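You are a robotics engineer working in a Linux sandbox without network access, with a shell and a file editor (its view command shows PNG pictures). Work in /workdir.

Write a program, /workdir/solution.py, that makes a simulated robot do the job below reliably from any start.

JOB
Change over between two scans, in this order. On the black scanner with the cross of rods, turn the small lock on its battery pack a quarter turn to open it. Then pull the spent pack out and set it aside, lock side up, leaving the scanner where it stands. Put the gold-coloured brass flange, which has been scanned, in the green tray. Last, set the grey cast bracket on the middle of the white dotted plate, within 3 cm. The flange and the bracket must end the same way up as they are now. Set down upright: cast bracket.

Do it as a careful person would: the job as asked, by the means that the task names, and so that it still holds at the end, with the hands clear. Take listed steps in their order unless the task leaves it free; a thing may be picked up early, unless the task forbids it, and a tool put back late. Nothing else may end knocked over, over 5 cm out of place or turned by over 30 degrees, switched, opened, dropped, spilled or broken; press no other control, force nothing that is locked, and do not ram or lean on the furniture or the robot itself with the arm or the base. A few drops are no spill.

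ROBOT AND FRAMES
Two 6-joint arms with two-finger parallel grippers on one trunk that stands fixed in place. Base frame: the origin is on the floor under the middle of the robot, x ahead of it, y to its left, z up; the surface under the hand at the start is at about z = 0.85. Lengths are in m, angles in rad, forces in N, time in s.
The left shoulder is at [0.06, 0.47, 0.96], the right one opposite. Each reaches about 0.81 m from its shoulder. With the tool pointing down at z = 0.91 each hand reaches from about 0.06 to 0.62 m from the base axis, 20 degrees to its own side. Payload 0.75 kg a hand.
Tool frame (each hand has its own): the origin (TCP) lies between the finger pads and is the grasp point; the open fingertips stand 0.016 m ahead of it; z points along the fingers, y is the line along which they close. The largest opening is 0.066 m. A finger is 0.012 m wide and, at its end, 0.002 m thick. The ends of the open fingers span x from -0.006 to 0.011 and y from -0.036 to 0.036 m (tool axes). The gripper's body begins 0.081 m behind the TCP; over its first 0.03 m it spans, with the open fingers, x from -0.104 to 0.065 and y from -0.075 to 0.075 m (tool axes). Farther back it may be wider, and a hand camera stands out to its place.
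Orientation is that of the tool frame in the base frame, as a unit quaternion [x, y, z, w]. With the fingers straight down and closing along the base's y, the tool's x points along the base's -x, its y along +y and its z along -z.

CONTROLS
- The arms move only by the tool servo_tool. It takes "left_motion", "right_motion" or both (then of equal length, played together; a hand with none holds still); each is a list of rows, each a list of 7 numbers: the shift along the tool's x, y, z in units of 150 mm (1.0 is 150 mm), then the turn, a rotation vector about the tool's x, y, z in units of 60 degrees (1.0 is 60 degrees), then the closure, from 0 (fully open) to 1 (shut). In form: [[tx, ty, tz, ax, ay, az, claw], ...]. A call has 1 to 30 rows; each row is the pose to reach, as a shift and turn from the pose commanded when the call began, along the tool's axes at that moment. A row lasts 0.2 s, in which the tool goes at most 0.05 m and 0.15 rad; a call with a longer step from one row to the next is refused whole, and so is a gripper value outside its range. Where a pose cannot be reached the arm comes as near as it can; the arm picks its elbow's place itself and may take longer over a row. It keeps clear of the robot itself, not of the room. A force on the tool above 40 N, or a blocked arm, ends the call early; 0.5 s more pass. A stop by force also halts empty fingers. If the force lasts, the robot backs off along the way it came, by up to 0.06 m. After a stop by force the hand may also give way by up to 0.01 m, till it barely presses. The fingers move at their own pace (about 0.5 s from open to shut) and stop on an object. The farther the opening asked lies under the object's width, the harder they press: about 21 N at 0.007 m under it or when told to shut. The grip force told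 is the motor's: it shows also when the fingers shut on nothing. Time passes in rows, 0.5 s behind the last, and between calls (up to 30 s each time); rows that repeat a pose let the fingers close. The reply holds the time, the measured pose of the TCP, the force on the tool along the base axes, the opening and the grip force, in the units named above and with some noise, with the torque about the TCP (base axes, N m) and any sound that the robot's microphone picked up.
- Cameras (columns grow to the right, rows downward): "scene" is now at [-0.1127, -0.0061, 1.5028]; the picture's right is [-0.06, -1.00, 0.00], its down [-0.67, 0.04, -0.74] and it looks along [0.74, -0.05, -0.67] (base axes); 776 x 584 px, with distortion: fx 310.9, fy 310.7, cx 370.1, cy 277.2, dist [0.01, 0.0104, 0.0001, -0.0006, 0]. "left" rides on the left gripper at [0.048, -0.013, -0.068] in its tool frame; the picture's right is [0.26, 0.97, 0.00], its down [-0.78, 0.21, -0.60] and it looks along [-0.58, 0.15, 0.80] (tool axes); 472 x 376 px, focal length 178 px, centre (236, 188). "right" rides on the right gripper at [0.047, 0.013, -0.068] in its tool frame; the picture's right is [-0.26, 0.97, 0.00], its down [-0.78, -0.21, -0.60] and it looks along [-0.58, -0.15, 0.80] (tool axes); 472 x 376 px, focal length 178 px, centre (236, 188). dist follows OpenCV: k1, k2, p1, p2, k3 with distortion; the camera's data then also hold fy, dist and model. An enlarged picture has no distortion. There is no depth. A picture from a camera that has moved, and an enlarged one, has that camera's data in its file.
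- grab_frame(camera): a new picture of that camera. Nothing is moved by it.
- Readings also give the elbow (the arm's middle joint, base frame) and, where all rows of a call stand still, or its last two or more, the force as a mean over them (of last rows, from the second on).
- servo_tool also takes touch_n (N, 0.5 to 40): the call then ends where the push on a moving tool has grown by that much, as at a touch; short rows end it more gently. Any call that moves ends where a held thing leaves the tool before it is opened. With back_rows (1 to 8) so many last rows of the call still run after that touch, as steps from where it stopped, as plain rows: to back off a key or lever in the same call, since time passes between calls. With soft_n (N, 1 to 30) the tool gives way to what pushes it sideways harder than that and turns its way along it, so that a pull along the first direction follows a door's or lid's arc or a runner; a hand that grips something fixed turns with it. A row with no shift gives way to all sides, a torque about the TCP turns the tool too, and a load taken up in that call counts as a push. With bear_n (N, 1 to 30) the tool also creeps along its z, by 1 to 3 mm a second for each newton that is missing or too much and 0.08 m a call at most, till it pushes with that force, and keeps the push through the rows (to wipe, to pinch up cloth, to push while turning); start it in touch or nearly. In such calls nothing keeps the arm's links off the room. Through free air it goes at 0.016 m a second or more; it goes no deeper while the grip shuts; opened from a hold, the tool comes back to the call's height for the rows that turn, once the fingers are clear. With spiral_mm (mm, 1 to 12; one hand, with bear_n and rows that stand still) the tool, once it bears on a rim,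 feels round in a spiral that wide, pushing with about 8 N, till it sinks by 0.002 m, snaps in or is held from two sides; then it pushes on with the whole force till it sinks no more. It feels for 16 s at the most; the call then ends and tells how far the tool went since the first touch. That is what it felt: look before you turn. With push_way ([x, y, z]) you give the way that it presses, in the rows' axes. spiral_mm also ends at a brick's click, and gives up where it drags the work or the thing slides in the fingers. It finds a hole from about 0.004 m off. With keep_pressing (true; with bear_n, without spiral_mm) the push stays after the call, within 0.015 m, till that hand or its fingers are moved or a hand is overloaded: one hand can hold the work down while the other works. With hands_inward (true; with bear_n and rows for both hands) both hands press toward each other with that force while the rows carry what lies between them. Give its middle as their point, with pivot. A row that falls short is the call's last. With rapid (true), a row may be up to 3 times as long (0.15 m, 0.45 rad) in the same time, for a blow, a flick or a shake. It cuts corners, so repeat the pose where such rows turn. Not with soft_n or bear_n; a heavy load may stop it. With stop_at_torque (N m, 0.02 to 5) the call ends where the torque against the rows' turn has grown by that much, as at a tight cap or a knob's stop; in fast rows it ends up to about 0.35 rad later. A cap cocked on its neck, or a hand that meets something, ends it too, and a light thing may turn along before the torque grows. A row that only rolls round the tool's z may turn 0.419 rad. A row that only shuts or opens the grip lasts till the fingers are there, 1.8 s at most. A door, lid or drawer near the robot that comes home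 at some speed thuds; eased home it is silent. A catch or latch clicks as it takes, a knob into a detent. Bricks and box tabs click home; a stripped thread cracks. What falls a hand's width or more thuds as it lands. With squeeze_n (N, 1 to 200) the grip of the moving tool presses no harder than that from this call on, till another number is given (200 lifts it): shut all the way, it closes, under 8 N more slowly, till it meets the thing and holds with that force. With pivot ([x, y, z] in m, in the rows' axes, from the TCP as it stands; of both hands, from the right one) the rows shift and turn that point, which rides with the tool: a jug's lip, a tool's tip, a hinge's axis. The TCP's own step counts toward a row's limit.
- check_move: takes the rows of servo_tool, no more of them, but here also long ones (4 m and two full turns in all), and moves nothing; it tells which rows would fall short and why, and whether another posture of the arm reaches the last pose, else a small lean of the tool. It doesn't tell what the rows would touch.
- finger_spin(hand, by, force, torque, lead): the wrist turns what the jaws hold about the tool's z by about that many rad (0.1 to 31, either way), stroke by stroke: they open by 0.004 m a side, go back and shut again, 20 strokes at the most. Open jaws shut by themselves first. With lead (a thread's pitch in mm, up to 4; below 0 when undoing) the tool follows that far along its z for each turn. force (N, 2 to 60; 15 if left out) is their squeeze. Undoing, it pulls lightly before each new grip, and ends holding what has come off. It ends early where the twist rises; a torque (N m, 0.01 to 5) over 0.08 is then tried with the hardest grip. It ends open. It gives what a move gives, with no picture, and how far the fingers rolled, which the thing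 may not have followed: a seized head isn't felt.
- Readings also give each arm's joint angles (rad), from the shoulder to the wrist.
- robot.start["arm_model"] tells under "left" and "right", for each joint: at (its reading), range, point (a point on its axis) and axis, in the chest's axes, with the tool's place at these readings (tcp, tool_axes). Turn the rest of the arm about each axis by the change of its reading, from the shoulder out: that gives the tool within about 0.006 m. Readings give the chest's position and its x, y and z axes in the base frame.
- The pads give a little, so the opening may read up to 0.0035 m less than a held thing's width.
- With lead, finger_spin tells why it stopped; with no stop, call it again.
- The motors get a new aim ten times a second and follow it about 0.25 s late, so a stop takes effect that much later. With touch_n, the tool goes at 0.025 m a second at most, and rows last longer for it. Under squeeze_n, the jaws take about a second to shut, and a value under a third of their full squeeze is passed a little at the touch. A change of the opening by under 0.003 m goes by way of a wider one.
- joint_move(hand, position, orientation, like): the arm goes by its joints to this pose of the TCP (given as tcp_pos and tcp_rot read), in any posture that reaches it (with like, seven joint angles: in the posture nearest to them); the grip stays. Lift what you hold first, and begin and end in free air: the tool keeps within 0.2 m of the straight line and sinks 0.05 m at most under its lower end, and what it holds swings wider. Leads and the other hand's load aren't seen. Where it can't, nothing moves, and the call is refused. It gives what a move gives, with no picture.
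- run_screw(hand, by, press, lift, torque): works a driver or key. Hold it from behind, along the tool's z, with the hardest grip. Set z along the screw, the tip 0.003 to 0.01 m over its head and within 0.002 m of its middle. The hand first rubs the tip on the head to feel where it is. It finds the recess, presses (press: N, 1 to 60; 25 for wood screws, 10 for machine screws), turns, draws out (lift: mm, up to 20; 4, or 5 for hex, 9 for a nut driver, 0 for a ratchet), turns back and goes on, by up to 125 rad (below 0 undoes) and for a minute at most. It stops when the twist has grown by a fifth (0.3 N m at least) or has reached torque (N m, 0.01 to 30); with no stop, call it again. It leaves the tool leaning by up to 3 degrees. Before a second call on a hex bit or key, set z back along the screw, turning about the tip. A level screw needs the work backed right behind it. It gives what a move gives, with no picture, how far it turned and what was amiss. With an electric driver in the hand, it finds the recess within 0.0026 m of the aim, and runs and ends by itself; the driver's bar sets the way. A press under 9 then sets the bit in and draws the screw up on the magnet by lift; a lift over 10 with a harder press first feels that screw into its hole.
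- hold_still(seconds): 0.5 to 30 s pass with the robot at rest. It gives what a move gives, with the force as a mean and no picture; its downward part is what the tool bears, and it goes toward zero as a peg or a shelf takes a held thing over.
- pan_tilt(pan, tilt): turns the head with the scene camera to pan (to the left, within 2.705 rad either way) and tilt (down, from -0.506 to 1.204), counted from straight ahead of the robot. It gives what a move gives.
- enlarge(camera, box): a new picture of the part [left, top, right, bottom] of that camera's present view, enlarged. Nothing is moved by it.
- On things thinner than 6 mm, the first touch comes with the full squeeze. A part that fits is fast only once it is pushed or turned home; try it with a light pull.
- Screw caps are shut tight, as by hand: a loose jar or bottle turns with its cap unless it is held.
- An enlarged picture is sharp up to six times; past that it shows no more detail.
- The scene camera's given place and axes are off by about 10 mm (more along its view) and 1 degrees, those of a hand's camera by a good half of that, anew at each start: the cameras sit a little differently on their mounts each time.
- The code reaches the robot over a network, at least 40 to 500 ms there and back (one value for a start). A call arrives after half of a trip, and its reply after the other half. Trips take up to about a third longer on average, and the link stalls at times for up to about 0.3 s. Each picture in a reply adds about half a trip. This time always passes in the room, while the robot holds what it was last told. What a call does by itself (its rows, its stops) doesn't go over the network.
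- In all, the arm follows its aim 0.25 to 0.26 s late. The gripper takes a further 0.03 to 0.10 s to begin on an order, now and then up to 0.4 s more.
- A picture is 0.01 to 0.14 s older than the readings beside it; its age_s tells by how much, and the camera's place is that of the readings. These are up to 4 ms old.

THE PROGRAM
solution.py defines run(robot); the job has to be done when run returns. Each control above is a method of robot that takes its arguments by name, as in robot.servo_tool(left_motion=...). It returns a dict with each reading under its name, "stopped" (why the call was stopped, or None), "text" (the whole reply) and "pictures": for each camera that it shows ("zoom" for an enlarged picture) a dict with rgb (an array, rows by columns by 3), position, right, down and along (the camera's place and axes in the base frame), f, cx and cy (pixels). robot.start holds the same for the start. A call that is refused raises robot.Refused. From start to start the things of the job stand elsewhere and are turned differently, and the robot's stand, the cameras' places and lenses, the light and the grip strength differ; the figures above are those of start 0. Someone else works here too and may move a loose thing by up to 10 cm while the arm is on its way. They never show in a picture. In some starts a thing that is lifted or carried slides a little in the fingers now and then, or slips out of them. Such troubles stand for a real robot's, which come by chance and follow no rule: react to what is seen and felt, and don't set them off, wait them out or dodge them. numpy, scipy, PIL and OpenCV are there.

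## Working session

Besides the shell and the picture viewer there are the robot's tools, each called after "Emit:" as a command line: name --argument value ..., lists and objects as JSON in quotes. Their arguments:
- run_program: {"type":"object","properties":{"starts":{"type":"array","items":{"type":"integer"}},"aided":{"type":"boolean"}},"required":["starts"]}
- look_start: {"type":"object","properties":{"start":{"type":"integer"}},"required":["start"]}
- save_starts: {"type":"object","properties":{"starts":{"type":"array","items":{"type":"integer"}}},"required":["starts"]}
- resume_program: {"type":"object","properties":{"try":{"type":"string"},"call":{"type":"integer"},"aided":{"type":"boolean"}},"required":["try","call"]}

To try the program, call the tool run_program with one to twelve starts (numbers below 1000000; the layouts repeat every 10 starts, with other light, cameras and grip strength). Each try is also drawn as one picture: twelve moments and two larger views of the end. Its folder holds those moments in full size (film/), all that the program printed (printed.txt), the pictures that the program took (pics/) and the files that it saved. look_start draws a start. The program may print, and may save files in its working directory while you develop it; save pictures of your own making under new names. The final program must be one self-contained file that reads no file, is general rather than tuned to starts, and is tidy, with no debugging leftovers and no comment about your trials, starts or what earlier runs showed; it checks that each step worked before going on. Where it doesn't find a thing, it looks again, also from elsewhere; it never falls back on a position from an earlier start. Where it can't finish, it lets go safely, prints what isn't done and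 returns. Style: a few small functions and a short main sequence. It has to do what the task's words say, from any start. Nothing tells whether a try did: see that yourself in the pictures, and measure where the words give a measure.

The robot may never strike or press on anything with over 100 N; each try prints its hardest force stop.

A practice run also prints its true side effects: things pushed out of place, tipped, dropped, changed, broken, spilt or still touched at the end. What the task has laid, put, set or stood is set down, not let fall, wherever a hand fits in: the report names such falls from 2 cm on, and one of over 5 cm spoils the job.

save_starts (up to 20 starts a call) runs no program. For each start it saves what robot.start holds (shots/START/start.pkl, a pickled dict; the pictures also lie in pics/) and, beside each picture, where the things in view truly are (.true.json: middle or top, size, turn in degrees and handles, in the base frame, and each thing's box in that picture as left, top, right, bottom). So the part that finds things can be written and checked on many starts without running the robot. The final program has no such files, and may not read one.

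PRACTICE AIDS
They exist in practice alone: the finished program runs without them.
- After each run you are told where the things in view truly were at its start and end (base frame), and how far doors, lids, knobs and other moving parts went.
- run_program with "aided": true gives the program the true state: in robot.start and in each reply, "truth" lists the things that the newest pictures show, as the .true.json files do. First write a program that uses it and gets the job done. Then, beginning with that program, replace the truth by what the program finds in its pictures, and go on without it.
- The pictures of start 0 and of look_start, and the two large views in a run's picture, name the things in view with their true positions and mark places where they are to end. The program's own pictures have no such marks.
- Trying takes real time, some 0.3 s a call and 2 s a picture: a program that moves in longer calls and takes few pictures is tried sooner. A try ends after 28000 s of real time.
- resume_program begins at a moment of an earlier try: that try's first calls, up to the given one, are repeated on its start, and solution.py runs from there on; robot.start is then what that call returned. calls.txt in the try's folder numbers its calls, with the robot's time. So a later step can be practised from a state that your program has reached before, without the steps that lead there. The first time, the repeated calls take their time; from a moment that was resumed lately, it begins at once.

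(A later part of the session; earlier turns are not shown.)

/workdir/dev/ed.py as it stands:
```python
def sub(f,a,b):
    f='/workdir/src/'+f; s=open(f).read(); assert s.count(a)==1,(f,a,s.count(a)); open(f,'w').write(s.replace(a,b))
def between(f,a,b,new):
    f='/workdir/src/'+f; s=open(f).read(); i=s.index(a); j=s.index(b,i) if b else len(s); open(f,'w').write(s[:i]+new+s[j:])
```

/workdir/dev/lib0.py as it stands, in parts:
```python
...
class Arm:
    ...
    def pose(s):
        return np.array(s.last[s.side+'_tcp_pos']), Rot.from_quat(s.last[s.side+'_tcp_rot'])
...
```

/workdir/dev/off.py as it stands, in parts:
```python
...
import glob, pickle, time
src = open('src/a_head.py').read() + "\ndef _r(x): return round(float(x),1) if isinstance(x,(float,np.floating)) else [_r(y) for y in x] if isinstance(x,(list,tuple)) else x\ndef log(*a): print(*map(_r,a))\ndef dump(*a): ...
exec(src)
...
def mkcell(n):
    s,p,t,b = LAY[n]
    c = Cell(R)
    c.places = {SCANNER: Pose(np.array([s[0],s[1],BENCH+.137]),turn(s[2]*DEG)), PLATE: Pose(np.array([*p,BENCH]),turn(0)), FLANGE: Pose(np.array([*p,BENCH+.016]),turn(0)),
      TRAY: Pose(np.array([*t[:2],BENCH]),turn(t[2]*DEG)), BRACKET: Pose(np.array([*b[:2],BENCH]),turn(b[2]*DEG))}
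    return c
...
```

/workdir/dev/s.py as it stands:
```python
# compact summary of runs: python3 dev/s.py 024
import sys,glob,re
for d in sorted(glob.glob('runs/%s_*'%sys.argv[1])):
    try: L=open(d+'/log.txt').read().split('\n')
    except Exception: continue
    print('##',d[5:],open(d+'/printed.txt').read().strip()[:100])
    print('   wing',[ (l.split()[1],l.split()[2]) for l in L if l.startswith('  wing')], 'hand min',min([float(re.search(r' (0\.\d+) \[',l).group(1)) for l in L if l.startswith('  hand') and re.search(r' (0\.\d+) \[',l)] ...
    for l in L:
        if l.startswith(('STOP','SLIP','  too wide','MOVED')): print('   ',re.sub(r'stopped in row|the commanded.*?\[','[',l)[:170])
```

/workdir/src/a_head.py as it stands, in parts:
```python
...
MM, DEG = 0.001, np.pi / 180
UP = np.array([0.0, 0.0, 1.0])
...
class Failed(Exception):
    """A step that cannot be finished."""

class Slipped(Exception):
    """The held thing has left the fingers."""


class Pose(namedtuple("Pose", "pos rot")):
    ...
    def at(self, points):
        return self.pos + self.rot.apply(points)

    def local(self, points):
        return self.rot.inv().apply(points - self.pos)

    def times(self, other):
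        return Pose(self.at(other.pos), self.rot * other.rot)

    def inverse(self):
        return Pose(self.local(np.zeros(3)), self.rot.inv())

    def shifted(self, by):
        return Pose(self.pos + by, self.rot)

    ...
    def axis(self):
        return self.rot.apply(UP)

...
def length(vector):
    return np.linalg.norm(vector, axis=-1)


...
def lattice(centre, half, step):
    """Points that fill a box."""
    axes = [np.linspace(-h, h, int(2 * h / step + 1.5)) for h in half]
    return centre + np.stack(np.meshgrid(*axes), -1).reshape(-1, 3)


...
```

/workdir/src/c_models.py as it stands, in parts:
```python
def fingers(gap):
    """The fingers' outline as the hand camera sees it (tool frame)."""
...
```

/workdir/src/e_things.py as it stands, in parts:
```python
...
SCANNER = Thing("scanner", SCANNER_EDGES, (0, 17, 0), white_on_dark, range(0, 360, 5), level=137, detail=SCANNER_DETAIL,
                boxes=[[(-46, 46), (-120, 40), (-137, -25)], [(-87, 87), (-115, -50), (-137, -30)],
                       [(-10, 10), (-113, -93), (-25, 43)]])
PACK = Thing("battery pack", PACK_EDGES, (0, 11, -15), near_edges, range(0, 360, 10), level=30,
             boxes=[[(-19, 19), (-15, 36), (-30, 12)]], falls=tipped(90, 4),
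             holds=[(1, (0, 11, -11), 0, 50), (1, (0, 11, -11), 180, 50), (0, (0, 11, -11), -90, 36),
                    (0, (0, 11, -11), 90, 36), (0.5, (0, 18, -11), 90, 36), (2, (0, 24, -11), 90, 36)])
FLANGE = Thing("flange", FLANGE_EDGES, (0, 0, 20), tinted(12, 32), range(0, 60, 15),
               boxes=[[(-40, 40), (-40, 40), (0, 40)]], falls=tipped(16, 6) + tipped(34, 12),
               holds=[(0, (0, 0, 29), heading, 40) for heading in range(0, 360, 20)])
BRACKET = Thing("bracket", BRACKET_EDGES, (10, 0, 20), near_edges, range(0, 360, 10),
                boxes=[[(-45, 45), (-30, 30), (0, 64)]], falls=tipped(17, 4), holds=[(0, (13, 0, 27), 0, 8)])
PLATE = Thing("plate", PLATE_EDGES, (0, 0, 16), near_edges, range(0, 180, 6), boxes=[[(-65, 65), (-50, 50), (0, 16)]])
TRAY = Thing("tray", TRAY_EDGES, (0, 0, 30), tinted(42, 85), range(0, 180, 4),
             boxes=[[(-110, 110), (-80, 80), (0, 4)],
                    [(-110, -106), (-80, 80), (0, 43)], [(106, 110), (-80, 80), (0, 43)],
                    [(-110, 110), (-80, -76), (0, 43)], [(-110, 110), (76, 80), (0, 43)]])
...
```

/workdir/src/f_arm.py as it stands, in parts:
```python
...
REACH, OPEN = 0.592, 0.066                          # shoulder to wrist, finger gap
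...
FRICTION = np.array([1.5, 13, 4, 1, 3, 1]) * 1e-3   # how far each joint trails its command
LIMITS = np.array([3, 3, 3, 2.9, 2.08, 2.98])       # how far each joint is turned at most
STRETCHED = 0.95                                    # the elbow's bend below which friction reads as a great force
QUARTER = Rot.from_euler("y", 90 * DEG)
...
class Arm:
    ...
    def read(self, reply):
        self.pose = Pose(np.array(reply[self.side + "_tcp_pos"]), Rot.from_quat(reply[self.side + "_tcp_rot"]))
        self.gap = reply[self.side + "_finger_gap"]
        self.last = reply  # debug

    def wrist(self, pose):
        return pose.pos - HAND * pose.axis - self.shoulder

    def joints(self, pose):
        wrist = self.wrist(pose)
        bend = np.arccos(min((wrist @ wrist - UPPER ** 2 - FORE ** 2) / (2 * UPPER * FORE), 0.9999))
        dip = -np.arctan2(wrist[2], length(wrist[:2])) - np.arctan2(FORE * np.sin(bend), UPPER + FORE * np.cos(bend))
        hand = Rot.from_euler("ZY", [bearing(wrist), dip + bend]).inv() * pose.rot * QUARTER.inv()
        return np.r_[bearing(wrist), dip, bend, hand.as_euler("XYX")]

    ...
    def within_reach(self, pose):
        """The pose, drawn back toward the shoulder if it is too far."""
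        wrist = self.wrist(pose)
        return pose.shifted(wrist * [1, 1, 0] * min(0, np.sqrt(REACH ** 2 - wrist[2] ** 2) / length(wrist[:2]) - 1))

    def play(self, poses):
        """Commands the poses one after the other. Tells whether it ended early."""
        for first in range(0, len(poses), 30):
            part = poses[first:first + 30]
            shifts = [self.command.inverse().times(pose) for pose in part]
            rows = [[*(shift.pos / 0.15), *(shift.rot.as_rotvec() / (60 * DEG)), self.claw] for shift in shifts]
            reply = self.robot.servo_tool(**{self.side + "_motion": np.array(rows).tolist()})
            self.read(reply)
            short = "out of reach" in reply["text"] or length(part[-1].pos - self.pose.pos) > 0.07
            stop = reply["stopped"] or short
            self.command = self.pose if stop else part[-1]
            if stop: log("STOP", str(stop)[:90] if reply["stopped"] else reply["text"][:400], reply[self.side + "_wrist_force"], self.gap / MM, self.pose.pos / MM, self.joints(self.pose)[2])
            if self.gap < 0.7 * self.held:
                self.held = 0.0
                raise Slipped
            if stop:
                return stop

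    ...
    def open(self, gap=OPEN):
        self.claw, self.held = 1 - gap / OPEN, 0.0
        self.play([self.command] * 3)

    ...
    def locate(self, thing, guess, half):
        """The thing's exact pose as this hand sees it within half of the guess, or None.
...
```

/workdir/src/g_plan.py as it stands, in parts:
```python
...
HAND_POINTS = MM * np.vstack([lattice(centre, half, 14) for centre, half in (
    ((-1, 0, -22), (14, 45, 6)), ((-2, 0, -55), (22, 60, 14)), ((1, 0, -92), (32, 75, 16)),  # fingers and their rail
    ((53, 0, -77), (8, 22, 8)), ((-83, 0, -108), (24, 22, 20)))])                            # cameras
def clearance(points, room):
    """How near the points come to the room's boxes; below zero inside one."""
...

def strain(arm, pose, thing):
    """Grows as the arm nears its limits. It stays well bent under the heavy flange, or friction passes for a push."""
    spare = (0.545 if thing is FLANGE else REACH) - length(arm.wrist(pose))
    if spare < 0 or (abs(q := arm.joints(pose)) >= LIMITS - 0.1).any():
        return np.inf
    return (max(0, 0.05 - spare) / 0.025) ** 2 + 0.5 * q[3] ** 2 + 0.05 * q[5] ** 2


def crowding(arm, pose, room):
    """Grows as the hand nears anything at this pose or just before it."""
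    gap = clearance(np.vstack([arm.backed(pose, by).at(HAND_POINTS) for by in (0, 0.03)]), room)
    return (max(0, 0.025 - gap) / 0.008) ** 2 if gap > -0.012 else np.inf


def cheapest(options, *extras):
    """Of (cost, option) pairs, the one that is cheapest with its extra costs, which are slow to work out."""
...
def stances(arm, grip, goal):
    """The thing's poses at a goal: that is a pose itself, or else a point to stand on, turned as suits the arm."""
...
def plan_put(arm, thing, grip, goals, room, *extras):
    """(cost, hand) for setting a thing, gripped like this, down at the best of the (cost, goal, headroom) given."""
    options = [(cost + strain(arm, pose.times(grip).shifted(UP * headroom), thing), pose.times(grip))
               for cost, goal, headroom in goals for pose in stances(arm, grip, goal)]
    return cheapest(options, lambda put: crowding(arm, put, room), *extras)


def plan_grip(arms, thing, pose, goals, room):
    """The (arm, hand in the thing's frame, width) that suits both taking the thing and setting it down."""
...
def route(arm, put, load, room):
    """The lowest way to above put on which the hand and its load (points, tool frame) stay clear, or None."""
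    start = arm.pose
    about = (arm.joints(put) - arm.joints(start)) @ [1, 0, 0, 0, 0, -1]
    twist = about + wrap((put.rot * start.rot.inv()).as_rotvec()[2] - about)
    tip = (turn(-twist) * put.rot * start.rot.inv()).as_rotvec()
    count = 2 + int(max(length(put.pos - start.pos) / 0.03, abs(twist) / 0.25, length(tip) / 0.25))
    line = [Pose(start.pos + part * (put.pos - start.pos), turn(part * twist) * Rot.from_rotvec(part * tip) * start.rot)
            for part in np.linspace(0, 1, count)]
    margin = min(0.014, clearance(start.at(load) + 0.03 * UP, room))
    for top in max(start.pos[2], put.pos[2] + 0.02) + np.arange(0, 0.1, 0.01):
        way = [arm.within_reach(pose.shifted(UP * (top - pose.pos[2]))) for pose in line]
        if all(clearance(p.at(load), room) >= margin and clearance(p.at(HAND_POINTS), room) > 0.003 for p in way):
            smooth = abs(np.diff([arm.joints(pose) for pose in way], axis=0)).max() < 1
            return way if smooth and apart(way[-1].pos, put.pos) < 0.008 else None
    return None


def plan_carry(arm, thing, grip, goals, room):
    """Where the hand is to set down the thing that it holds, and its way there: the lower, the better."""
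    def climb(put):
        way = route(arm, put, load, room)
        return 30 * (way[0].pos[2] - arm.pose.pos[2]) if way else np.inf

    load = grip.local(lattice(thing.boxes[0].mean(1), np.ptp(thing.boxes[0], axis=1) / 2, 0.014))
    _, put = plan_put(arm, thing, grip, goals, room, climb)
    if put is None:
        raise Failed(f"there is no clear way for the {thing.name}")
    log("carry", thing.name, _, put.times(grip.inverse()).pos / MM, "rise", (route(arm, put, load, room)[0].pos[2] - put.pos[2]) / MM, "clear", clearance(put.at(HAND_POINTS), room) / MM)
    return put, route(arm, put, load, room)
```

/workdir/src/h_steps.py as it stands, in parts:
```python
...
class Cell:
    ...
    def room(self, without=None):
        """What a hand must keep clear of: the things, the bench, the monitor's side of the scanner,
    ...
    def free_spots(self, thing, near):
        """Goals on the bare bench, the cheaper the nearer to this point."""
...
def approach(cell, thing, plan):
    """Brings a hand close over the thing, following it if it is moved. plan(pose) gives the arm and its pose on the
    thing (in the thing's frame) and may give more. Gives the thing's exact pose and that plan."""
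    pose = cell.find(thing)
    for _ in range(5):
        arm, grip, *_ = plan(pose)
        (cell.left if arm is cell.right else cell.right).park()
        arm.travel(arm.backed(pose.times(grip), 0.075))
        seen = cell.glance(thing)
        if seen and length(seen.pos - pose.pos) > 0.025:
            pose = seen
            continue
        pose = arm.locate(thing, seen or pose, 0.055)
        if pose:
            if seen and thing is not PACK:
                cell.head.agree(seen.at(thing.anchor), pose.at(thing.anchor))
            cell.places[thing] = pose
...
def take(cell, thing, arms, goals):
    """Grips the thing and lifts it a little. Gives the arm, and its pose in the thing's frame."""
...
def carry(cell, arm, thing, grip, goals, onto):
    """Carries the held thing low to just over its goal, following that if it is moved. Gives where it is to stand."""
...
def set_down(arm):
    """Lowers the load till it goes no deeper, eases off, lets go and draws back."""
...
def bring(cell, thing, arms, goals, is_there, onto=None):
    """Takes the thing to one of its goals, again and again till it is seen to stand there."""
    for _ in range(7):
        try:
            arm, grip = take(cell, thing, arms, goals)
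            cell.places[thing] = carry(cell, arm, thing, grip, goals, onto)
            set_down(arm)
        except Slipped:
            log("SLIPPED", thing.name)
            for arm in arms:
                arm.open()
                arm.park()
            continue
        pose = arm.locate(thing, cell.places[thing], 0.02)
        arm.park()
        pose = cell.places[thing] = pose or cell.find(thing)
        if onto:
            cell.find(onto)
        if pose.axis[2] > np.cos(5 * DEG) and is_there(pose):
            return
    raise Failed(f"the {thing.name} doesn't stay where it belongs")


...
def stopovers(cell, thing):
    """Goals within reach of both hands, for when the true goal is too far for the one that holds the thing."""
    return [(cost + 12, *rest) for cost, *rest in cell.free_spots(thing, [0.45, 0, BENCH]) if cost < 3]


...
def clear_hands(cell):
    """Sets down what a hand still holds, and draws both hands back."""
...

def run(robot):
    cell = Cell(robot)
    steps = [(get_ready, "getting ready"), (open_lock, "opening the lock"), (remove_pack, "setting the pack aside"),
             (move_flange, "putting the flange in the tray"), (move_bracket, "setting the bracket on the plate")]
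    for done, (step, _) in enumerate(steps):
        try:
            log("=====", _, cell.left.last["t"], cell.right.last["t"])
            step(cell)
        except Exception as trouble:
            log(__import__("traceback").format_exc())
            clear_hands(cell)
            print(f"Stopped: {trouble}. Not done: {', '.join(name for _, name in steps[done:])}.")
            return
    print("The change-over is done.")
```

Emit:
run_program --starts '[100,101,102,103,104,105,107,108,109,110,116,117]'

```text
start 100: the program ran to its end; ended at 271 s after 134 calls; force stops 3, the hardest at 40 N; side effects: none; picture: runs/035_start100/film.png
truly, at the start (base frame, m): scanner battery lock middle [0.692, 0.276, 0.992], turned to 0.0 degrees (shut 0.0, open 90.0); laser scanner middle [0.652, 0.279, 0.939], turned -94.0 degrees; brass flange middle [0.54, -0.09, 0.886], turned 0.0 degrees; pass tray top [0.395, 0.114, 0.854], turned 167.0 degrees; cast bracket middle [0.376, -0.219, 0.882], turned 174.0 degrees; calibration plate middle [0.54, -0.09, 0.858], turned 0.0 degrees; parts tray middle [0.395, 0.114, 0.872], turned 167.0 degrees; battery pack middle [0.703, 0.275, 0.971], turned -94.0 degrees
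truly, at the end (base frame, m): scanner battery lock middle [0.506, 0.272, 0.885], turned to 90.0 degrees (shut 0.0, open 90.0); laser scanner middle [0.654, 0.281, 0.939], turned -95.0 degrees; brass flange middle [0.416, 0.105, 0.874], turned 35.0 degrees; pass tray top [0.395, 0.114, 0.854], turned 167.0 degrees; cast bracket middle [0.376, -0.219, 0.882], turned 174.0 degrees; calibration plate middle [0.54, -0.09, 0.858], turned 0.0 degrees; parts tray middle [0.395, 0.114, 0.872], turned 167.0 degrees
truly, parts that move: scanner battery lock turns from 0 (shut) to 90 (open) degrees: 0 at the start, 0 to 90 on the way, 90 at the end; scan button slides from 0 (shut) to 3 (open) mm: -0 at the start, -0 to -0 on the way, -0 at the end; clear button slides from 0 (shut) to 3 (open) mm: -0 at the start, -0 to -0 on the way, -0 at the end; print button slides from 0 (shut) to 3 (open) mm: -0 at the start, -0 to -0 on the way, -0 at the end; mode dial turns from -55 (shut) to 55 (open) degrees: -55 at the start, -55 to -55 on the way, -55 at the end; light button slides from 0 (shut) to 3 (open) mm: -0 at the start, -0 to -0 on the way, -0 at the end
Stopped: the right arm is held up. Not done: putting the flange in the tray, setting the bracket on the plate.

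start 101: the simulator could not run this start; take another

start 102: the program ran to its end; ended at 287 s after 161 calls; force stops 0; side effects: none; picture: runs/035_start102/film.png
truly, at the start (base frame, m): scanner battery lock middle [0.614, 0.343, 0.992], turned to 0.0 degrees (shut 0.0, open 90.0); laser scanner middle [0.653, 0.334, 0.939], turned 78.0 degrees; brass flange middle [0.54, -0.19, 0.886], turned 0.0 degrees; pass tray top [0.418, 0.056, 0.854], turned 5.0 degrees; cast bracket middle [0.365, -0.224, 0.882], turned 61.0 degrees; calibration plate middle [0.54, -0.19, 0.858], turned 0.0 degrees; upright monitor middle [0.54, 0.561, 1.185], turned 0.0 degrees; parts tray middle [0.418, 0.056, 0.872], turned 5.0 degrees
truly, at the end (base frame, m): scanner battery lock middle [0.505, 0.29, 0.885], turned to 90.0 degrees (shut 0.0, open 90.0); laser scanner middle [0.651, 0.338, 0.939], turned 81.0 degrees; brass flange middle [0.397, 0.061, 0.874], turned 15.0 degrees; cast bracket middle [0.544, -0.192, 0.898], turned 32.0 degrees; calibration plate middle [0.54, -0.19, 0.858], turned 0.0 degrees; upright monitor middle [0.54, 0.561, 1.185], turned 0.0 degrees
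truly, parts that move: scanner battery lock turns from 0 (shut) to 90 (open) degrees: 0 at the start, 0 to 90 on the way, 90 at the end; scan button slides from 0 (shut) to 3 (open) mm: -0 at the start, -0 to -0 on the way, -0 at the end; clear button slides from 0 (shut) to 3 (open) mm: -0 at the start, -0 to -0 on the way, -0 at the end; cell top drawer slides from 0 (shut) to 400 (open) mm: 0 at the start, 0 to 0 on the way, 0 at the end
The change-over is done.

start 103: the program ran to its end; ended at 308 s after 159 calls; force stops 0; side effects: none; picture: runs/035_start103/film.png
truly, at the start (base frame, m): scanner battery lock middle [0.586, 0.345, 0.992], turned to 0.0 degrees (shut 0.0, open 90.0); laser scanner middle [0.616, 0.32, 0.939], turned 49.0 degrees; brass flange middle [0.54, -0.09, 0.886], turned 0.0 degrees; pass tray top [0.503, 0.097, 0.854], turned -177.0 degrees; cast bracket middle [0.374, -0.142, 0.882], turned -66.0 degrees; calibration plate middle [0.54, -0.09, 0.858], turned 0.0 degrees; upright monitor middle [0.539, 0.664, 1.185], turned -3.0 degrees; parts tray middle [0.503, 0.097, 0.872], turned -177.0 degrees
truly, at the end (base frame, m): scanner battery lock middle [0.465, 0.352, 0.885], turned to 88.0 degrees (shut 0.0, open 90.0); laser scanner middle [0.617, 0.322, 0.939], turned 52.0 degrees; brass flange middle [0.464, 0.076, 0.874], turned 9.0 degrees; cast bracket middle [0.544, -0.087, 0.898], turned 38.0 degrees; calibration plate middle [0.54, -0.09, 0.858], turned 0.0 degrees; battery pack middle [0.455, 0.356, 0.865], turned 74.0 degrees
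truly, parts that move: scanner battery lock turns from 0 (shut) to 90 (open) degrees: 0 at the start, 0 to 88 on the way, 88 at the end; scan button slides from 0 (shut) to 3 (open) mm: -0 at the start, -0 to -0 on the way, -0 at the end; clear button slides from 0 (shut) to 3 (open) mm: -0 at the start, -0 to -0 on the way, -0 at the end; print button slides from 0 (shut) to 3 (open) mm: -0 at the start, -0 to -0 on the way, -0 at the end; mode dial turns from -55 (shut) to 55 (open) degrees: -55 at the start, -55 to -55 on the way, -55 at the end; light button slides from 0 (shut) to 3 (open) mm: -0 at the start, -0 to -0 on the way, -0 at the end; cell top drawer slides from 0 (shut) to 400 (open) mm: 0 at the start, 0 to 0 on the way, 0 at the end
The change-over is done.

start 104: the program ran to its end; ended at 312 s after 164 calls; force stops 0; side effects: none; picture: runs/035_start104/film.png
truly, at the start (base frame, m): scanner battery lock middle [0.589, 0.229, 0.992], turned to 0.0 degrees (shut 0.0, open 90.0); laser scanner middle [0.611, 0.196, 0.939], turned 33.0 degrees; brass flange middle [0.54, -0.19, 0.886], turned 0.0 degrees; pass tray top [0.366, -0.058, 0.854], turned -97.0 degrees; cast bracket middle [0.356, -0.239, 0.882], turned -91.0 degrees; calibration plate middle [0.54, -0.19, 0.858], turned 0.0 degrees; parts tray middle [0.366, -0.058, 0.872], turned -97.0 degrees; upright monitor middle [0.54, 0.561, 1.185], turned 0.0 degrees
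truly, at the end (base frame, m): scanner battery lock middle [0.486, 0.174, 0.885], turned to 90.0 degrees (shut 0.0, open 90.0); laser scanner middle [0.613, 0.198, 0.939], turned 37.0 degrees; brass flange middle [0.372, -0.061, 0.874], turned 34.0 degrees; pass tray top [0.366, -0.058, 0.854], turned -97.0 degrees; cast bracket middle [0.54, -0.184, 0.898], turned 28.0 degrees; calibration plate middle [0.54, -0.19, 0.858], turned 0.0 degrees; upright monitor middle [0.54, 0.561, 1.185], turned 0.0 degrees
truly, parts that move: scanner battery lock turns from 0 (shut) to 90 (open) degrees: 0 at the start, 0 to 90 on the way, 90 at the end; scan button slides from 0 (shut) to 3 (open) mm: -0 at the start, -0 to -0 on the way, -0 at the end; clear button slides from 0 (shut) to 3 (open) mm: -0 at the start, -0 to -0 on the way, -0 at the end; cell top drawer slides from 0 (shut) to 400 (open) mm: 0 at the start, 0 to 0 on the way, 0 at the end
The change-over is done.

start 105: the simulator could not run this start; take another

start 107: the program ran to its end; ended at 279 s after 164 calls; force stops 0; side effects: none; picture: runs/035_start107/film.png
truly, at the start (base frame, m): scanner battery lock middle [0.712, 0.226, 0.992], turned to 0.0 degrees (shut 0.0, open 90.0); laser scanner middle [0.752, 0.229, 0.939], turned 95.0 degrees; brass flange middle [0.54, -0.29, 0.886], turned 0.0 degrees; pass tray top [0.525, -0.045, 0.854], turned -34.0 degrees; cast bracket middle [0.339, -0.253, 0.882], turned 84.0 degrees; calibration plate middle [0.54, -0.29, 0.858], turned 0.0 degrees; upright monitor middle [0.54, 0.461, 1.185], turned 0.0 degrees; parts tray middle [0.525, -0.045, 0.872], turned -34.0 degrees
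truly, at the end (base frame, m): scanner battery lock middle [0.621, 0.143, 0.885], turned to 90.0 degrees (shut 0.0, open 90.0); laser scanner middle [0.75, 0.227, 0.939], turned 93.0 degrees; brass flange middle [0.523, -0.053, 0.874], turned 25.0 degrees; pass tray top [0.525, -0.045, 0.854], turned -34.0 degrees; cast bracket middle [0.544, -0.287, 0.898], turned 20.0 degrees; calibration plate middle [0.54, -0.29, 0.858], turned 0.0 degrees; upright monitor middle [0.54, 0.461, 1.185], turned 0.0 degrees
truly, parts that move: scanner battery lock turns from 0 (shut) to 90 (open) degrees: 0 at the start, 0 to 90 on the way, 90 at the end
The change-over is done.

start 108: the program ran to its end; ended at 294 s after 168 calls; force stops 0; side effects: none; picture: runs/035_start108/film.png
truly, at the start (base frame, m): scanner battery lock middle [0.576, 0.33, 0.992], turned to 0.0 degrees (shut 0.0, open 90.0); laser scanner middle [0.603, 0.3, 0.939], turned 43.0 degrees; brass flange middle [0.54, -0.19, 0.886], turned 0.0 degrees; pass tray top [0.564, 0.017, 0.854], turned -116.0 degrees; cast bracket middle [0.33, -0.32, 0.882], turned 12.0 degrees; calibration plate middle [0.54, -0.19, 0.858], turned 0.0 degrees; upright monitor middle [0.54, 0.561, 1.185], turned 0.0 degrees; parts tray middle [0.564, 0.017, 0.872], turned -116.0 degrees
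truly, at the end (base frame, m): scanner battery lock middle [0.464, 0.289, 0.885], turned to 90.0 degrees (shut 0.0, open 90.0); laser scanner middle [0.603, 0.303, 0.939], turned 46.0 degrees; brass flange middle [0.553, -0.02, 0.874], turned 0.0 degrees; pass tray top [0.564, 0.017, 0.854], turned -116.0 degrees; cast bracket middle [0.547, -0.192, 0.898], turned 35.0 degrees; calibration plate middle [0.54, -0.19, 0.858], turned 0.0 degrees; battery pack middle [0.454, 0.292, 0.865], turned 70.0 degrees
truly, parts that move: scanner battery lock turns from 0 (shut) to 90 (open) degrees: 0 at the start, 0 to 90 on the way, 90 at the end; clear button slides from 0 (shut) to 3 (open) mm: -0 at the start, -0 to -0 on the way, -0 at the end; scan button slides from 0 (shut) to 3 (open) mm: -0 at the start, -0 to -0 on the way, -0 at the end; cell top drawer slides from 0 (shut) to 400 (open) mm: 0 at the start, 0 to 0 on the way, 0 at the end
The change-over is done.

start 109: the program ran to its end; ended at 297 s after 160 calls; force stops 0; side effects: none; picture: runs/035_start109/film.png
truly, at the start (base frame, m): scanner battery lock middle [0.622, 0.292, 0.992], turned to 0.0 degrees (shut 0.0, open 90.0); laser scanner middle [0.661, 0.284, 0.939], turned 79.0 degrees; brass flange middle [0.54, -0.09, 0.886], turned 0.0 degrees; pass tray top [0.414, 0.144, 0.854], turned 41.0 degrees; cast bracket middle [0.425, -0.195, 0.882], turned -2.0 degrees; calibration plate middle [0.54, -0.09, 0.858], turned 0.0 degrees; upright monitor middle [0.54, 0.661, 1.185], turned 0.0 degrees; parts tray middle [0.414, 0.144, 0.872], turned 41.0 degrees
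truly, at the end (base frame, m): scanner battery lock middle [0.504, 0.323, 0.885], turned to 90.0 degrees (shut 0.0, open 90.0); laser scanner middle [0.662, 0.284, 0.939], turned 78.0 degrees; brass flange middle [0.4, 0.104, 0.874], turned 65.0 degrees; pass tray top [0.414, 0.144, 0.854], turned 40.0 degrees; cast bracket middle [0.547, -0.086, 0.898], turned 41.0 degrees; calibration plate middle [0.54, -0.09, 0.858], turned 0.0 degrees; parts tray middle [0.414, 0.144, 0.872], turned 40.0 degrees; battery pack middle [0.493, 0.319, 0.865], turned 110.0 degrees
truly, parts that move: scanner battery lock turns from 0 (shut) to 90 (open) degrees: 0 at the start, 0 to 90 on the way, 90 at the end; scan button slides from 0 (shut) to 3 (open) mm: -0 at the start, -0 to -0 on the way, -0 at the end; clear button slides from 0 (shut) to 3 (open) mm: -0 at the start, -0 to -0 on the way, -0 at the end; print button slides from 0 (shut) to 3 (open) mm: -0 at the start, -0 to -0 on the way, -0 at the end; mode dial turns from -55 (shut) to 55 (open) degrees: -55 at the start, -55 to -55 on the way, -55 at the end; light button slides from 0 (shut) to 3 (open) mm: -0 at the start, -0 to -0 on the way, -0 at the end; cell top drawer slides from 0 (shut) to 400 (open) mm: 0 at the start, 0 to 0 on the way, 0 at the end
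The change-over is done.

start 110: the program ran to its end; ended at 345 s after 163 calls; force stops 0; side effects: none; picture: runs/035_start110/film.png
truly, at the start (base frame, m): scanner battery lock middle [0.692, 0.276, 0.992], turned to 0.0 degrees (shut 0.0, open 90.0); laser scanner middle [0.652, 0.279, 0.939], turned -94.0 degrees; brass flange middle [0.54, -0.09, 0.886], turned 0.0 degrees; pass tray top [0.395, 0.114, 0.854], turned 167.0 degrees; cast bracket middle [0.376, -0.219, 0.882], turned 174.0 degrees; calibration plate middle [0.54, -0.09, 0.858], turned 0.0 degrees; parts tray middle [0.395, 0.114, 0.872], turned 167.0 degrees; battery pack middle [0.703, 0.275, 0.971], turned -94.0 degrees
truly, at the end (base frame, m): scanner battery lock middle [0.505, 0.268, 0.885], turned to 90.0 degrees (shut 0.0, open 90.0); laser scanner middle [0.653, 0.276, 0.939], turned -92.0 degrees; brass flange middle [0.424, 0.096, 0.874], turned 34.0 degrees; pass tray top [0.395, 0.114, 0.854], turned 167.0 degrees; cast bracket middle [0.544, -0.085, 0.898], turned 40.0 degrees; calibration plate middle [0.54, -0.09, 0.858], turned 0.0 degrees; parts tray middle [0.395, 0.114, 0.872], turned 167.0 degrees
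truly, parts that move: scanner battery lock turns from 0 (shut) to 90 (open) degrees: 0 at the start, 0 to 90 on the way, 90 at the end; scan button slides from 0 (shut) to 3 (open) mm: -0 at the start, -0 to -0 on the way, -0 at the end; clear button slides from 0 (shut) to 3 (open) mm: -0 at the start, -0 to -0 on the way, -0 at the end; mode dial turns from -55 (shut) to 55 (open) degrees: -55 at the start, -55 to -55 on the way, -55 at the end; print button slides from 0 (shut) to 3 (open) mm: -0 at the start, -0 to -0 on the way, -0 at the end; light button slides from 0 (shut) to 3 (open) mm: -0 at the start, -0 to -0 on the way, -0 at the end; cell top drawer slides from 0 (shut) to 400 (open) mm: 0 at the start, 0 to 0 on the way, 0 at the end
The change-over is done.

start 116: the program ran to its end; ended at 415 s after 229 calls; force stops 0; side effects: none; picture: runs/035_start116/film.png
truly, at the start (base frame, m): scanner battery lock middle [0.669, 0.354, 0.992], turned to 0.0 degrees (shut 0.0, open 90.0); laser scanner middle [0.709, 0.354, 0.939], turned 90.0 degrees; brass flange middle [0.59, -0.14, 0.886], turned 0.0 degrees; pass tray top [0.622, 0.075, 0.854], turned 143.0 degrees; cast bracket middle [0.448, -0.246, 0.882], turned 148.0 degrees; calibration plate middle [0.59, -0.14, 0.858], turned 0.0 degrees; upright monitor middle [0.59, 0.611, 1.185], turned 0.0 degrees
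truly, at the end (base frame, m): scanner battery lock middle [0.582, 0.263, 0.885], turned to 90.0 degrees (shut 0.0, open 90.0); laser scanner middle [0.706, 0.354, 0.939], turned 88.0 degrees; brass flange middle [0.595, 0.101, 0.874], turned 10.0 degrees; pass tray top [0.622, 0.075, 0.854], turned 143.0 degrees; cast bracket middle [0.582, -0.128, 0.898], turned 41.0 degrees; calibration plate middle [0.59, -0.14, 0.858], turned 0.0 degrees
truly, parts that move: scanner battery lock turns from 0 (shut) to 90 (open) degrees: 0 at the start, 0 to 90 on the way, 90 at the end; clear button slides from 0 (shut) to 3 (open) mm: -0 at the start, -0 to -0 on the way, -0 at the end; scan button slides from 0 (shut) to 3 (open) mm: -0 at the start, -0 to -0 on the way, -0 at the end; cell top drawer slides from 0 (shut) to 400 (open) mm: 0 at the start, 0 to 0 on the way, 0 at the end
The change-over is done.

start 117: the program ran to its end; ended at 204 s after 104 calls; force stops 0; side effects: none; picture: runs/035_start117/film.png
truly, at the start (base frame, m): scanner battery lock middle [0.712, 0.226, 0.992], turned to 0.0 degrees (shut 0.0, open 90.0); laser scanner middle [0.752, 0.229, 0.939], turned 95.0 degrees; brass flange middle [0.54, -0.29, 0.886], turned 0.0 degrees; pass tray top [0.525, -0.045, 0.854], turned -34.0 degrees; cast bracket middle [0.339, -0.253, 0.882], turned 84.0 degrees; calibration plate middle [0.54, -0.29, 0.858], turned 0.0 degrees; upright monitor middle [0.54, 0.461, 1.185], turned 0.0 degrees; parts tray middle [0.525, -0.045, 0.872], turned -34.0 degrees
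truly, at the end (base frame, m): scanner battery lock middle [0.604, 0.167, 0.885], turned to 89.8 degrees (shut 0.0, open 90.0); laser scanner middle [0.751, 0.226, 0.939], turned 98.0 degrees; brass flange middle [0.54, -0.29, 0.886], turned 0.0 degrees; pass tray top [0.525, -0.045, 0.854], turned -34.0 degrees; cast bracket middle [0.339, -0.253, 0.882], turned 84.0 degrees; calibration plate middle [0.54, -0.29, 0.858], turned 0.0 degrees; battery pack middle [0.594, 0.172, 0.865], turned 64.0 degrees; upright monitor middle [0.54, 0.461, 1.185], turned 0.0 degrees; parts tray middle [0.525, -0.045, 0.872], turned -34.0 degrees
truly, parts that move: scanner battery lock turns from 0 (shut) to 90 (open) degrees: 0 at the start, 0 to 89.8 on the way, 89.8 at the end
Stopped: the left arm is held up. Not done: setting the pack aside, putting the flange in the tray, setting the bracket on the plate.
```

```bash
cd /workdir && python3 dev/s.py 035 | cut -c1-250 | grep -v "^   wing.*'flan', 'brac'\]$"; echo; grep -v -- '    ->' runs/035_start117/log.txt | sed -n '/carry batt/,$p' | cut -c1-480 | head -30; echo; grep -v -- '    ->' runs/035_start100/log.txt | sed -n '/putting the flange/,$p' | grep -v head| cut -c1-250 | head -40
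```

```text
## 035_start100 Stopped: the right arm is held up. Not done: putting the flange in the tray, setting the bracket on 
   wing [('0.55', '0.14'), ('0.61', '89.66')] hand min 0.55 takes ['batt', 'flan', 'flan']
    STOP [ 8 (right hand): the force on the tool passed its limit at 40 N (the reading [-9.6, -10.8, -2.7] 39.1 [409.5  89.4 925.5] 1.04
    STOP [ 9 (right hand): the force on the tool passed its limit at 40 N (the reading [-15.0, -17.1, -3.7] 39.1 [414.4  89.4 930.3] 1.03
    STOP [ 11 (right hand): the force on the tool passed its limit at 40 N (the readin [-14.6, -16.8, -3.8] 39.1 [415.6  90.1 932.1] 1.03
## 035_start102 The change-over is done.
## 035_start103 The change-over is done.
## 035_start104 The change-over is done.
## 035_start107 The change-over is done.
## 035_start108 The change-over is done.
## 035_start109 The change-over is done.
## 035_start110 The change-over is done.
## 035_start116 The change-over is done.
   wing [('0.51', '0.14'), ('0.65', '90.1')] hand min 0.62 takes ['batt', 'flan', 'flan', 'flan', 'flan', 'brac', 'brac', 'brac']
    STOP [ 16 (right hand): the held thing left the tool; [-13.3, -2.8, -3.1] 0.0 [ 494.5 -205.7  926.2] 1.14
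    SLIPPED bracket
## 035_start117 Stopped: the left arm is held up. Not done: setting the pack aside, putting the flange in the tray, 
   wing [('0.58', '1.34'), ('0.72', '89.3')] hand min 0.55 takes ['batt']
    STOP t: 191.4
    STOP t: 196.9
    STOP t: 197.8
    STOP t: 198.6
    STOP t: 200.8
    STOP t: 201.6
    STOP t: 202.5

carry battery pack 3.05 [600. 170. 880.] rise 132.35 clear 20.82
  settle [-0.4 -0.7 -5.6] [ 0.2  0.4 -0.4]
  carried [ 2.4 -0.3 -2.6]
  settle [ 0.1  1.1 -1.9] [-0.3 -0.   0.3]
  lowered [ 4.9  1.9 -8.2] [0.4, -2.9, 7.0]
  lowered [ 4.7  1.7 -8.6] [2.5, -2.3, 9.6]
   opened t 189.8 pos [592.8 181.6 877.4] F [-0.2, 0.4, -0.1] gap 65.9 0.1
STOP t: 191.4
left_tcp_pos: [0.5896, 0.178, 0.8794]
left_tcp_rot: [0.188, 0.875, -0.132, 0.426]
left_wrist_force: [11.9, -9.3, -8.8]
left_ft_torque: [0.17, 0.2, 0.16]
left_finger_gap: 0.0659
left_gripper_force: 0.1
left_joint angles: [0.501, 0.555, 0.0, 1.677, -0.586, -0.016, 0.667]
left_elbow: [0.243, 0.3701, 1.184]
left hand out of reach, approached as far as the arm can: row 4 (row 4: the arm can't  [11.9, -9.3, -8.8] 65.9 [589.6 178.  879.4] 1.48
  hand battery pack 0.63 [603.6 175.3 878.2] 64.34 lean [-0.5  1.4  0. ] off [ 5.   5.5 -1. ]
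STOP t: 196.9
left_tcp_pos: [0.5582, 0.1877, 1.0525]
left_tcp_rot: [0.207, 0.868, -0.152, 0.425]
left_wrist_force: [-0.7, 0.5, -9.7]
left_ft_torque: [-0.08, -0.45, -0.04]
left_finger_gap: 0.0659
left_gripper_force: 0.1
left_joint angles: [0.49, 0.209, 0.0, 1.597, -2.965, -0.407, 3.037]
left_elbow: [0.1659, 0.413, 1.2412]
left hand out of reach, approached as far as the arm can: row 5 (row 5: joint 6 at [-0.7, 0.5, -9.7] 65.9 [ 558.2  187.7 1052.5] 1.4
STOP t: 197.8
left_tcp_pos: [0.5605, 0.1914, 1.0535]

===== putting the flange in the tray 207.5 35.6
plan grip flange 14.93 ['right', 54.0, 59.85, 40.0, 19.62, 489.18]
  hand flange 0.7 [539.7 -88.5 867.1] 0.35 lean [-0.6 -1.7  0. ] off [-24.4 -10.3  15.9]
plan grip flange 14.01 ['right', 54.0, 40.34, 40.0, 22.6, 450.87]
  settle [-1.9 -1.1 -1.6] [-0.4  0.4  0. ]
  hand flange 0.73 [541.3 -93.5 861.7] -0.59 lean [ 0.1 -2.3  0. ] off [ 0.7 -4.6 -5.3]
  settle [-0.3 -0.2 -1.6] [-0.1 -0.1 -0. ]
  settle [ 0.2 -1.6  0.8] [-0.4  0.2 -0.5]
   gripped t 225.7 pos [539.4 -97.8 899.1] F [-10.2, -3.2, 4.0] gap 39.4 19.6
   lifted t 227.7 pos [533.9 -96.1 899.6] F [4.1, 6.7, -12.7] gap 39.1 19.3
carry flange 10.61 [437.8 101.7 854. ] rise 60.0 clear 9.46
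  settle [ 0.7 -0.1 -2. ] [-0.5  0.2 -0. ]
  carried [-0.1 -3.7 10.2]
carry flange 6.72 [405.5  94.9 854. ] rise 70.19 clear 8.15
  settle [0.3 0.7 0.1] [ 0.1 -0.1  0.2]
STOP stopped in row 8 (right hand): the force on the tool passed its limit at 40 N (the reading [-9.6, -10.8, -2.7] 39.1 [409.5  89.4 925.5] 1.04
STOP stopped in row 9 (right hand): the force on the tool passed its limit at 40 N (the reading [-15.0, -17.1, -3.7] 39.1 [414.4  89.4 930.3] 1.03
STOP stopped in row 11 (right hand): the force on the tool passed its limit at 40 N (the readin [-14.6, -16.8, -3.8] 39.1 [415.6  90.1 932.1] 1.03
Traceback (most recent call last):
  File "solution.py", line 1116, in run
    step(cell)
    ~~~~^^^^^^
  File "solution.py", line 1078, in move_flange
    bring(cell, FLANGE, [cell.right, cell.left], goals, in_tray, TRAY)
    ~~~~~^^^^^^^^^^^^^^^^^^^^^^^^^^^^^^^^^^^^^^^^^^^^^^^^^^^^^^^^^^^^^
  File "solution.py", line 1025, in bring
    cell.places[thing] = carry(cell, arm, thing, grip, goals, onto)
                         ~~~~~^^^^^^^^^^^^^^^^^^^^^^^^^^^^^^^^^^^^^
  File "solution.py", line 995, in carry
    arm.move(*way[1:], pace=0.6)
    ~~~~~~~~^^^^^^^^^^^^^^^^^^^^
  File "solution.py", line 600, in move
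    raise Failed(f"the {self.side} arm is held up")
<run_path>.Failed: the right arm is held up

  lowered [ 5.3  5.2 -6.5] [2.2, 2.6, 1.7]
  lowered [  0.   -0.5 -18.7] [-3.5, -3.1, -2.3]
  lowered [  1.9  -0.2 -27.9] [-0.6, -2.4, 0.8]
  lowered [ -0.9   0.1 -38.2] [3.0, 1.5, 1.4]
  lowered [ -0.3   2.  -41.1] [-4.4, -6.1, 5.9]
```

```bash
cd /workdir && cat > dev/t2.py <<'E'
exec(open('dev/off.py').read())
import sys
def log(*a): pass
Q=lambda arm,p:'(%4.0f %3.0f)'%tuple(arm.joints(p)[3:5]/DEG)
for n in map(int,sys.argv[1]):
    c=mkcell(n); seat=c.places[SCANNER].pos
    g=[x for x in c.free_spots(PACK, seat) if length((x[1]-seat)[:2])>0.12]
    def sim(thing,arms,pose,g):
        arm,grip,w=plan_grip(arms,thing,pose,g,c.room(thing)); room=c.room(thing); take=pose.times(grip)
        arm.pose=arm.within_reach(take.shifted(UP*0.018))
        put,way=plan_carry(arm,thing,grip,g,room)
        c.places[thing]=put.times(grip.inverse())
        print(n,thing.name[:4],arm.side[0],'tilt %2.0f'%(np.arccos(-grip.axis[2])/DEG),'take',Q(arm,take),'way min %3.0f'%(min(arm.joints(p)[4] for p in way)/DEG),'put',Q(arm,put),(c.places[thing].pos[:2]/MM).round(),'clear %.0f %.0f'%(clearance(take.at(HAND_POINTS),room)/MM,clearance(put.at(HAND_POINTS),room)/MM),'d %.0f'%(max(length(arm.wrist(p)) for p in way)/MM),flush=True)
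    sim(PACK,[c.left],c.places[SCANNER],g)
    for _ in range(2):
        g=[(20 * abs(x) + 60 * abs(y), c.places[TRAY].at([x, y, z]), 0.055) for x, y, z in lattice(UP * 0.004, (0.045, 0.016, 0), 0.016)] + stopovers(c, FLANGE)
        sim(FLANGE,[c.right,c.left],c.places[FLANGE],g)
        if (abs(c.places[TRAY].local(c.places[FLANGE].pos)) < (0.08, 0.05, 0.025)).all(): break
    sim(BRACKET,[c.right],c.places[BRACKET],[(0, c.places[PLATE].at(PLATE.anchor), 0.025)] + stopovers(c, BRACKET))
E
python3 dev/t2.py 01234 > /tmp/a.txt & python3 dev/t2.py 56789 > /tmp/b.txt; wait; cat /tmp/a.txt /tmp/b.txt | grep -v brac; grep -h "carried" runs/03[125]*/log.txt | tr -d '[]' | awk '{z=$4<0?-$4:$4; if (z>11) print}' | head -20
```

```text
0 batt l tilt 39 take (  12  56) way min  46 put (  -0  11) [500. 270.] clear 12 26 d 592
0 flan r tilt 51 take (  16   6) way min  13 put (  51  26) [421.  92.] clear 36 12 d 532
1 batt l tilt 15 take (   1  73) way min  66 put (  -1  41) [480. 370.] clear 35 26 d 557
1 flan r tilt 39 take (   3  27) way min  34 put (   0  30) [356. 108.] clear 42 13 d 539
2 batt l tilt 18 take (   0  68) way min  64 put (  -0  40) [500. 290.] clear 34 34 d 551
2 flan r tilt 36 take (  16  26) way min  33 put (   0  31) [388.  53.] clear 42 18 d 520
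3 batt l tilt 12 take (  -6  77) way min  68 put (   0  43) [460. 370.] clear 36 25 d 554
3 flan r tilt 48 take (   8  11) way min  18 put (   0  19) [459.  79.] clear 32 7 d 539
4 batt l tilt 21 take ( -13  72) way min  64 put (  12  42) [480. 170.] clear 30 21 d 566
4 flan r tilt 21 take (   5  50) way min  52 put (   0  42) [366. -58.] clear 48 29 d 516
5 batt l tilt 33 take (  25  66) way min  47 put ( -30  29) [500. 170.] clear 29 25 d 571
5 flan r tilt 24 take (   7  45) way min  51 put (  -0  43) [371.  -9.] clear 47 28 d 505
6 batt l tilt 30 take (   8  56) way min  52 put (  -0  29) [580. 270.] clear 30 35 d 557
6 flan r tilt 39 take (  13  30) way min  27 put (  -0  22) [440. -10.] clear 34 42 d 510
6 flan l tilt 42 take (   5  19) way min  29 put (   0  24) [586. 102.] clear 35 19 d 523
7 batt l tilt 51 take (  37  45) way min  29 put (  -0   9) [640. 130.] clear 21 22 d 574
7 flan r tilt 36 take (  -1  20) way min  29 put (  -0  30) [516. -58.] clear 43 20 d 516
8 batt l tilt 12 take (  -7  77) way min  70 put (   0  45) [460. 290.] clear 36 24 d 550
8 flan r tilt 42 take (  29  18) way min  25 put (  -0  27) [544. -23.] clear 40 15 d 539
9 batt l tilt 21 take (   3  67) way min  66 put (  22  45) [500. 330.] clear 33 22 d 560
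9 flan r tilt 45 take ( -41  26) way min  26 put (  36  32) [391. 102.] clear 19 7 d 545
  carried -0.2 -2.2 15.9
  carried  1.2 -1.3 14.7
  carried -1.4 -1.7 16.8
  carried  2.6 -0.4 11.1
  carried  1.6 -2.6 15.7
  carried  1.4 -0.8 12.1
  carried -1.8 -1.4 11.7
  carried -1.6 -1.1 15.7
  carried   0.6   0.5 -16.2
  carried -0.6 -0.6 12.4
  carried  0.9 -2.4 14.9
  carried  1.4 -0.7 15.9
  carried   0.7  -1.1 -12.3
  carried   0.3   0.7 -12.8
  carried -0.3  0.2 12.8
  carried  1.2 -1.4 13. 
  carried  2.8 -2.4 12.4
  carried  0.2  1.5 11.5
  carried -0.3  1.  14.8
  carried   1.1  -0.5 -15.3
```

```bash
cd /workdir && python3 - <<'E'
exec(open('dev/ed.py').read())
sub('a_head.py','''class Slipped(Exception):
    """The held thing has left the fingers."""
''','''class Hitch(Failed):
    """A slip or a hold-up, after which the step can be begun again."""
''')
sub('f_arm.py','''                raise Slipped
''','''                raise Hitch(f"the {self.side} hand has lost its hold")
''')
sub('f_arm.py','''raise Failed(f"the {self.side} arm is held up")''','''raise Hitch(f"the {self.side} arm is held up")''')
sub('f_arm.py','''LIMITS = np.array([3, 3, 3, 2.9, 2.08, 2.98])       # how far each joint is turned at most
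''','''LIMITS = np.array([3, 3, 3, 1.9, 2.08, 2.98])       # how far each joint is turned at most
ALIGNED = 0.27                                      # the wrist's bend below which it may flip over
''')
between('g_plan.py','def strain(','def crowding','''def strain(arm, pose, thing):
    """Grows as the arm nears its limits. It stays well bent under the heavy flange, or friction passes for a push."""
    spare = (0.545 if thing is FLANGE else REACH) - length(arm.wrist(pose))
    if spare < 0:
        return np.inf
    q = arm.joints(pose)
    if q[4] < ALIGNED or (abs(q) > LIMITS - 0.1).any():
        return np.inf
    return (max(0, 0.05 - spare) / 0.025) ** 2 + (max(0, 0.48 - q[4]) / 0.1) ** 2 + 0.5 * q[3] ** 2 + 0.05 * q[5] ** 2


''')
sub('g_plan.py','''    options = [(cost + strain(arm, pose.times(grip).shifted(UP * headroom), thing), pose.times(grip))
               for cost, goal, headroom in goals for pose in stances(arm, grip, goal)]
    return cheapest(options, lambda put: crowding(arm, put, room), *extras)
''','''    puts = [(cost, pose.times(grip), headroom) for cost, goal, headroom in goals for pose in stances(arm, grip, goal)]
    options = [(cost + max(strain(arm, put, thing), strain(arm, put.shifted(UP * headroom), thing)), put)
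               for cost, put, headroom in puts]
    return cheapest(options, lambda put: crowding(arm, put, room), *extras)
''')
sub('g_plan.py','''            smooth = abs(np.diff([arm.joints(pose) for pose in way], axis=0)).max() < 1
''','''            joints = np.array([arm.joints(pose) for pose in way])
            smooth = abs(np.diff(joints, axis=0)).max() < 1 and joints[:, 4].min() > 0.8 * ALIGNED
''')
sub('g_plan.py','raise Failed(f"there is no clear way','raise Hitch(f"there is no clear way')
sub('h_steps.py','''        raise Slipped
''','''        raise Hitch(f"the fingers don't get round the {thing.name}")
''')
between('h_steps.py','    for _ in range(7):\n        try:','        pose = arm.locate(thing, cell.places[thing], 0.02)','''    for _ in range(5):
        arm, grip = take(cell, thing, arms, goals)
        cell.places[thing] = carry(cell, arm, thing, grip, goals, onto)
        set_down(arm)
''')
sub('h_steps.py','''def run(robot):''','''def see_through(cell, step):
    """Does a step; after a hitch the hands are cleared and it is begun again."""
    for _ in range(4):
        try:
            return step(cell)
        except Hitch:
            log("SLIPPED or held up", __import__("sys").exc_info()[1])
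            clear_hands(cell)
    return step(cell)


def run(robot):''')
sub('h_steps.py','''            step(cell)
        except Exception''','''            see_through(cell, step)
        except Exception''')
sub('f_arm.py','reply["text"][:400]','[l[:200] for l in reply["text"].split("\\n") if "reach" in l]')
E
grep -n Slipped src/*.py; python3 dev/t2.py 01234 > /tmp/a.txt & python3 dev/t2.py 56789 > /tmp/b.txt; wait; cat /tmp/a.txt /tmp/b.txt | grep -v -E "brac r tilt (18|27) take \(....  [3-9]"
```

```text
0 batt l tilt 39 take (  12  56) way min  60 put (  53  37) [500. 290.] clear 12 27 d 592
0 flan r tilt 51 take ( -61  43) way min  17 put (  51  26) [421.  92.] clear 36 12 d 532
1 batt l tilt 15 take (   1  73) way min  66 put (  -1  41) [480. 370.] clear 35 26 d 557
1 flan r tilt 39 take (   3  27) way min  34 put (   0  30) [356. 108.] clear 42 13 d 539
2 batt l tilt 18 take (   0  68) way min  64 put (  -0  40) [500. 290.] clear 34 34 d 551
2 flan r tilt 36 take (  16  26) way min  33 put (   0  31) [388.  53.] clear 42 18 d 520
3 batt l tilt 12 take (  -6  77) way min  68 put (   0  43) [460. 370.] clear 36 25 d 554
3 flan r tilt 48 take (  53  26) way min  25 put (  -0  19) [459.  79.] clear 33 7 d 539
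4 batt l tilt 21 take ( -13  72) way min  64 put (  12  42) [480. 170.] clear 30 21 d 566
4 flan r tilt 21 take (   5  50) way min  52 put (   0  42) [366. -58.] clear 48 29 d 516
5 batt l tilt 33 take (  25  66) way min  47 put ( -30  29) [500. 170.] clear 29 25 d 571
5 flan r tilt 24 take (   7  45) way min  51 put (  -0  43) [371.  -9.] clear 47 28 d 505
6 batt l tilt 30 take (   8  56) way min  52 put (  -0  29) [580. 270.] clear 30 35 d 557
6 flan r tilt 39 take (  13  30) way min  29 put ( -31  32) [460. -10.] clear 34 42 d 510
6 flan l tilt 42 take (  34  29) way min  32 put (   0  24) [586. 102.] clear 38 19 d 523
6 brac r tilt 30 take (  24  87) way min  47 put (  -0  46) [ 590. -140.] clear 43 43 d 551
7 batt l tilt 48 take (  32  49) way min  44 put (  46  27) [640. 130.] clear 23 25 d 582
7 flan r tilt 36 take (  33  28) way min  33 put (  -0  30) [516. -58.] clear 43 20 d 516
8 batt l tilt 12 take (  -7  77) way min  70 put (   0  45) [460. 290.] clear 36 24 d 550
8 flan r tilt 42 take (  48  34) way min  32 put (   0  27) [544. -23.] clear 40 15 d 539
9 batt l tilt 21 take (   3  67) way min  66 put (  22  45) [500. 330.] clear 33 22 d 560
9 flan r tilt 45 take ( -41  26) way min  26 put (  36  32) [391. 102.] clear 19 7 d 545
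```

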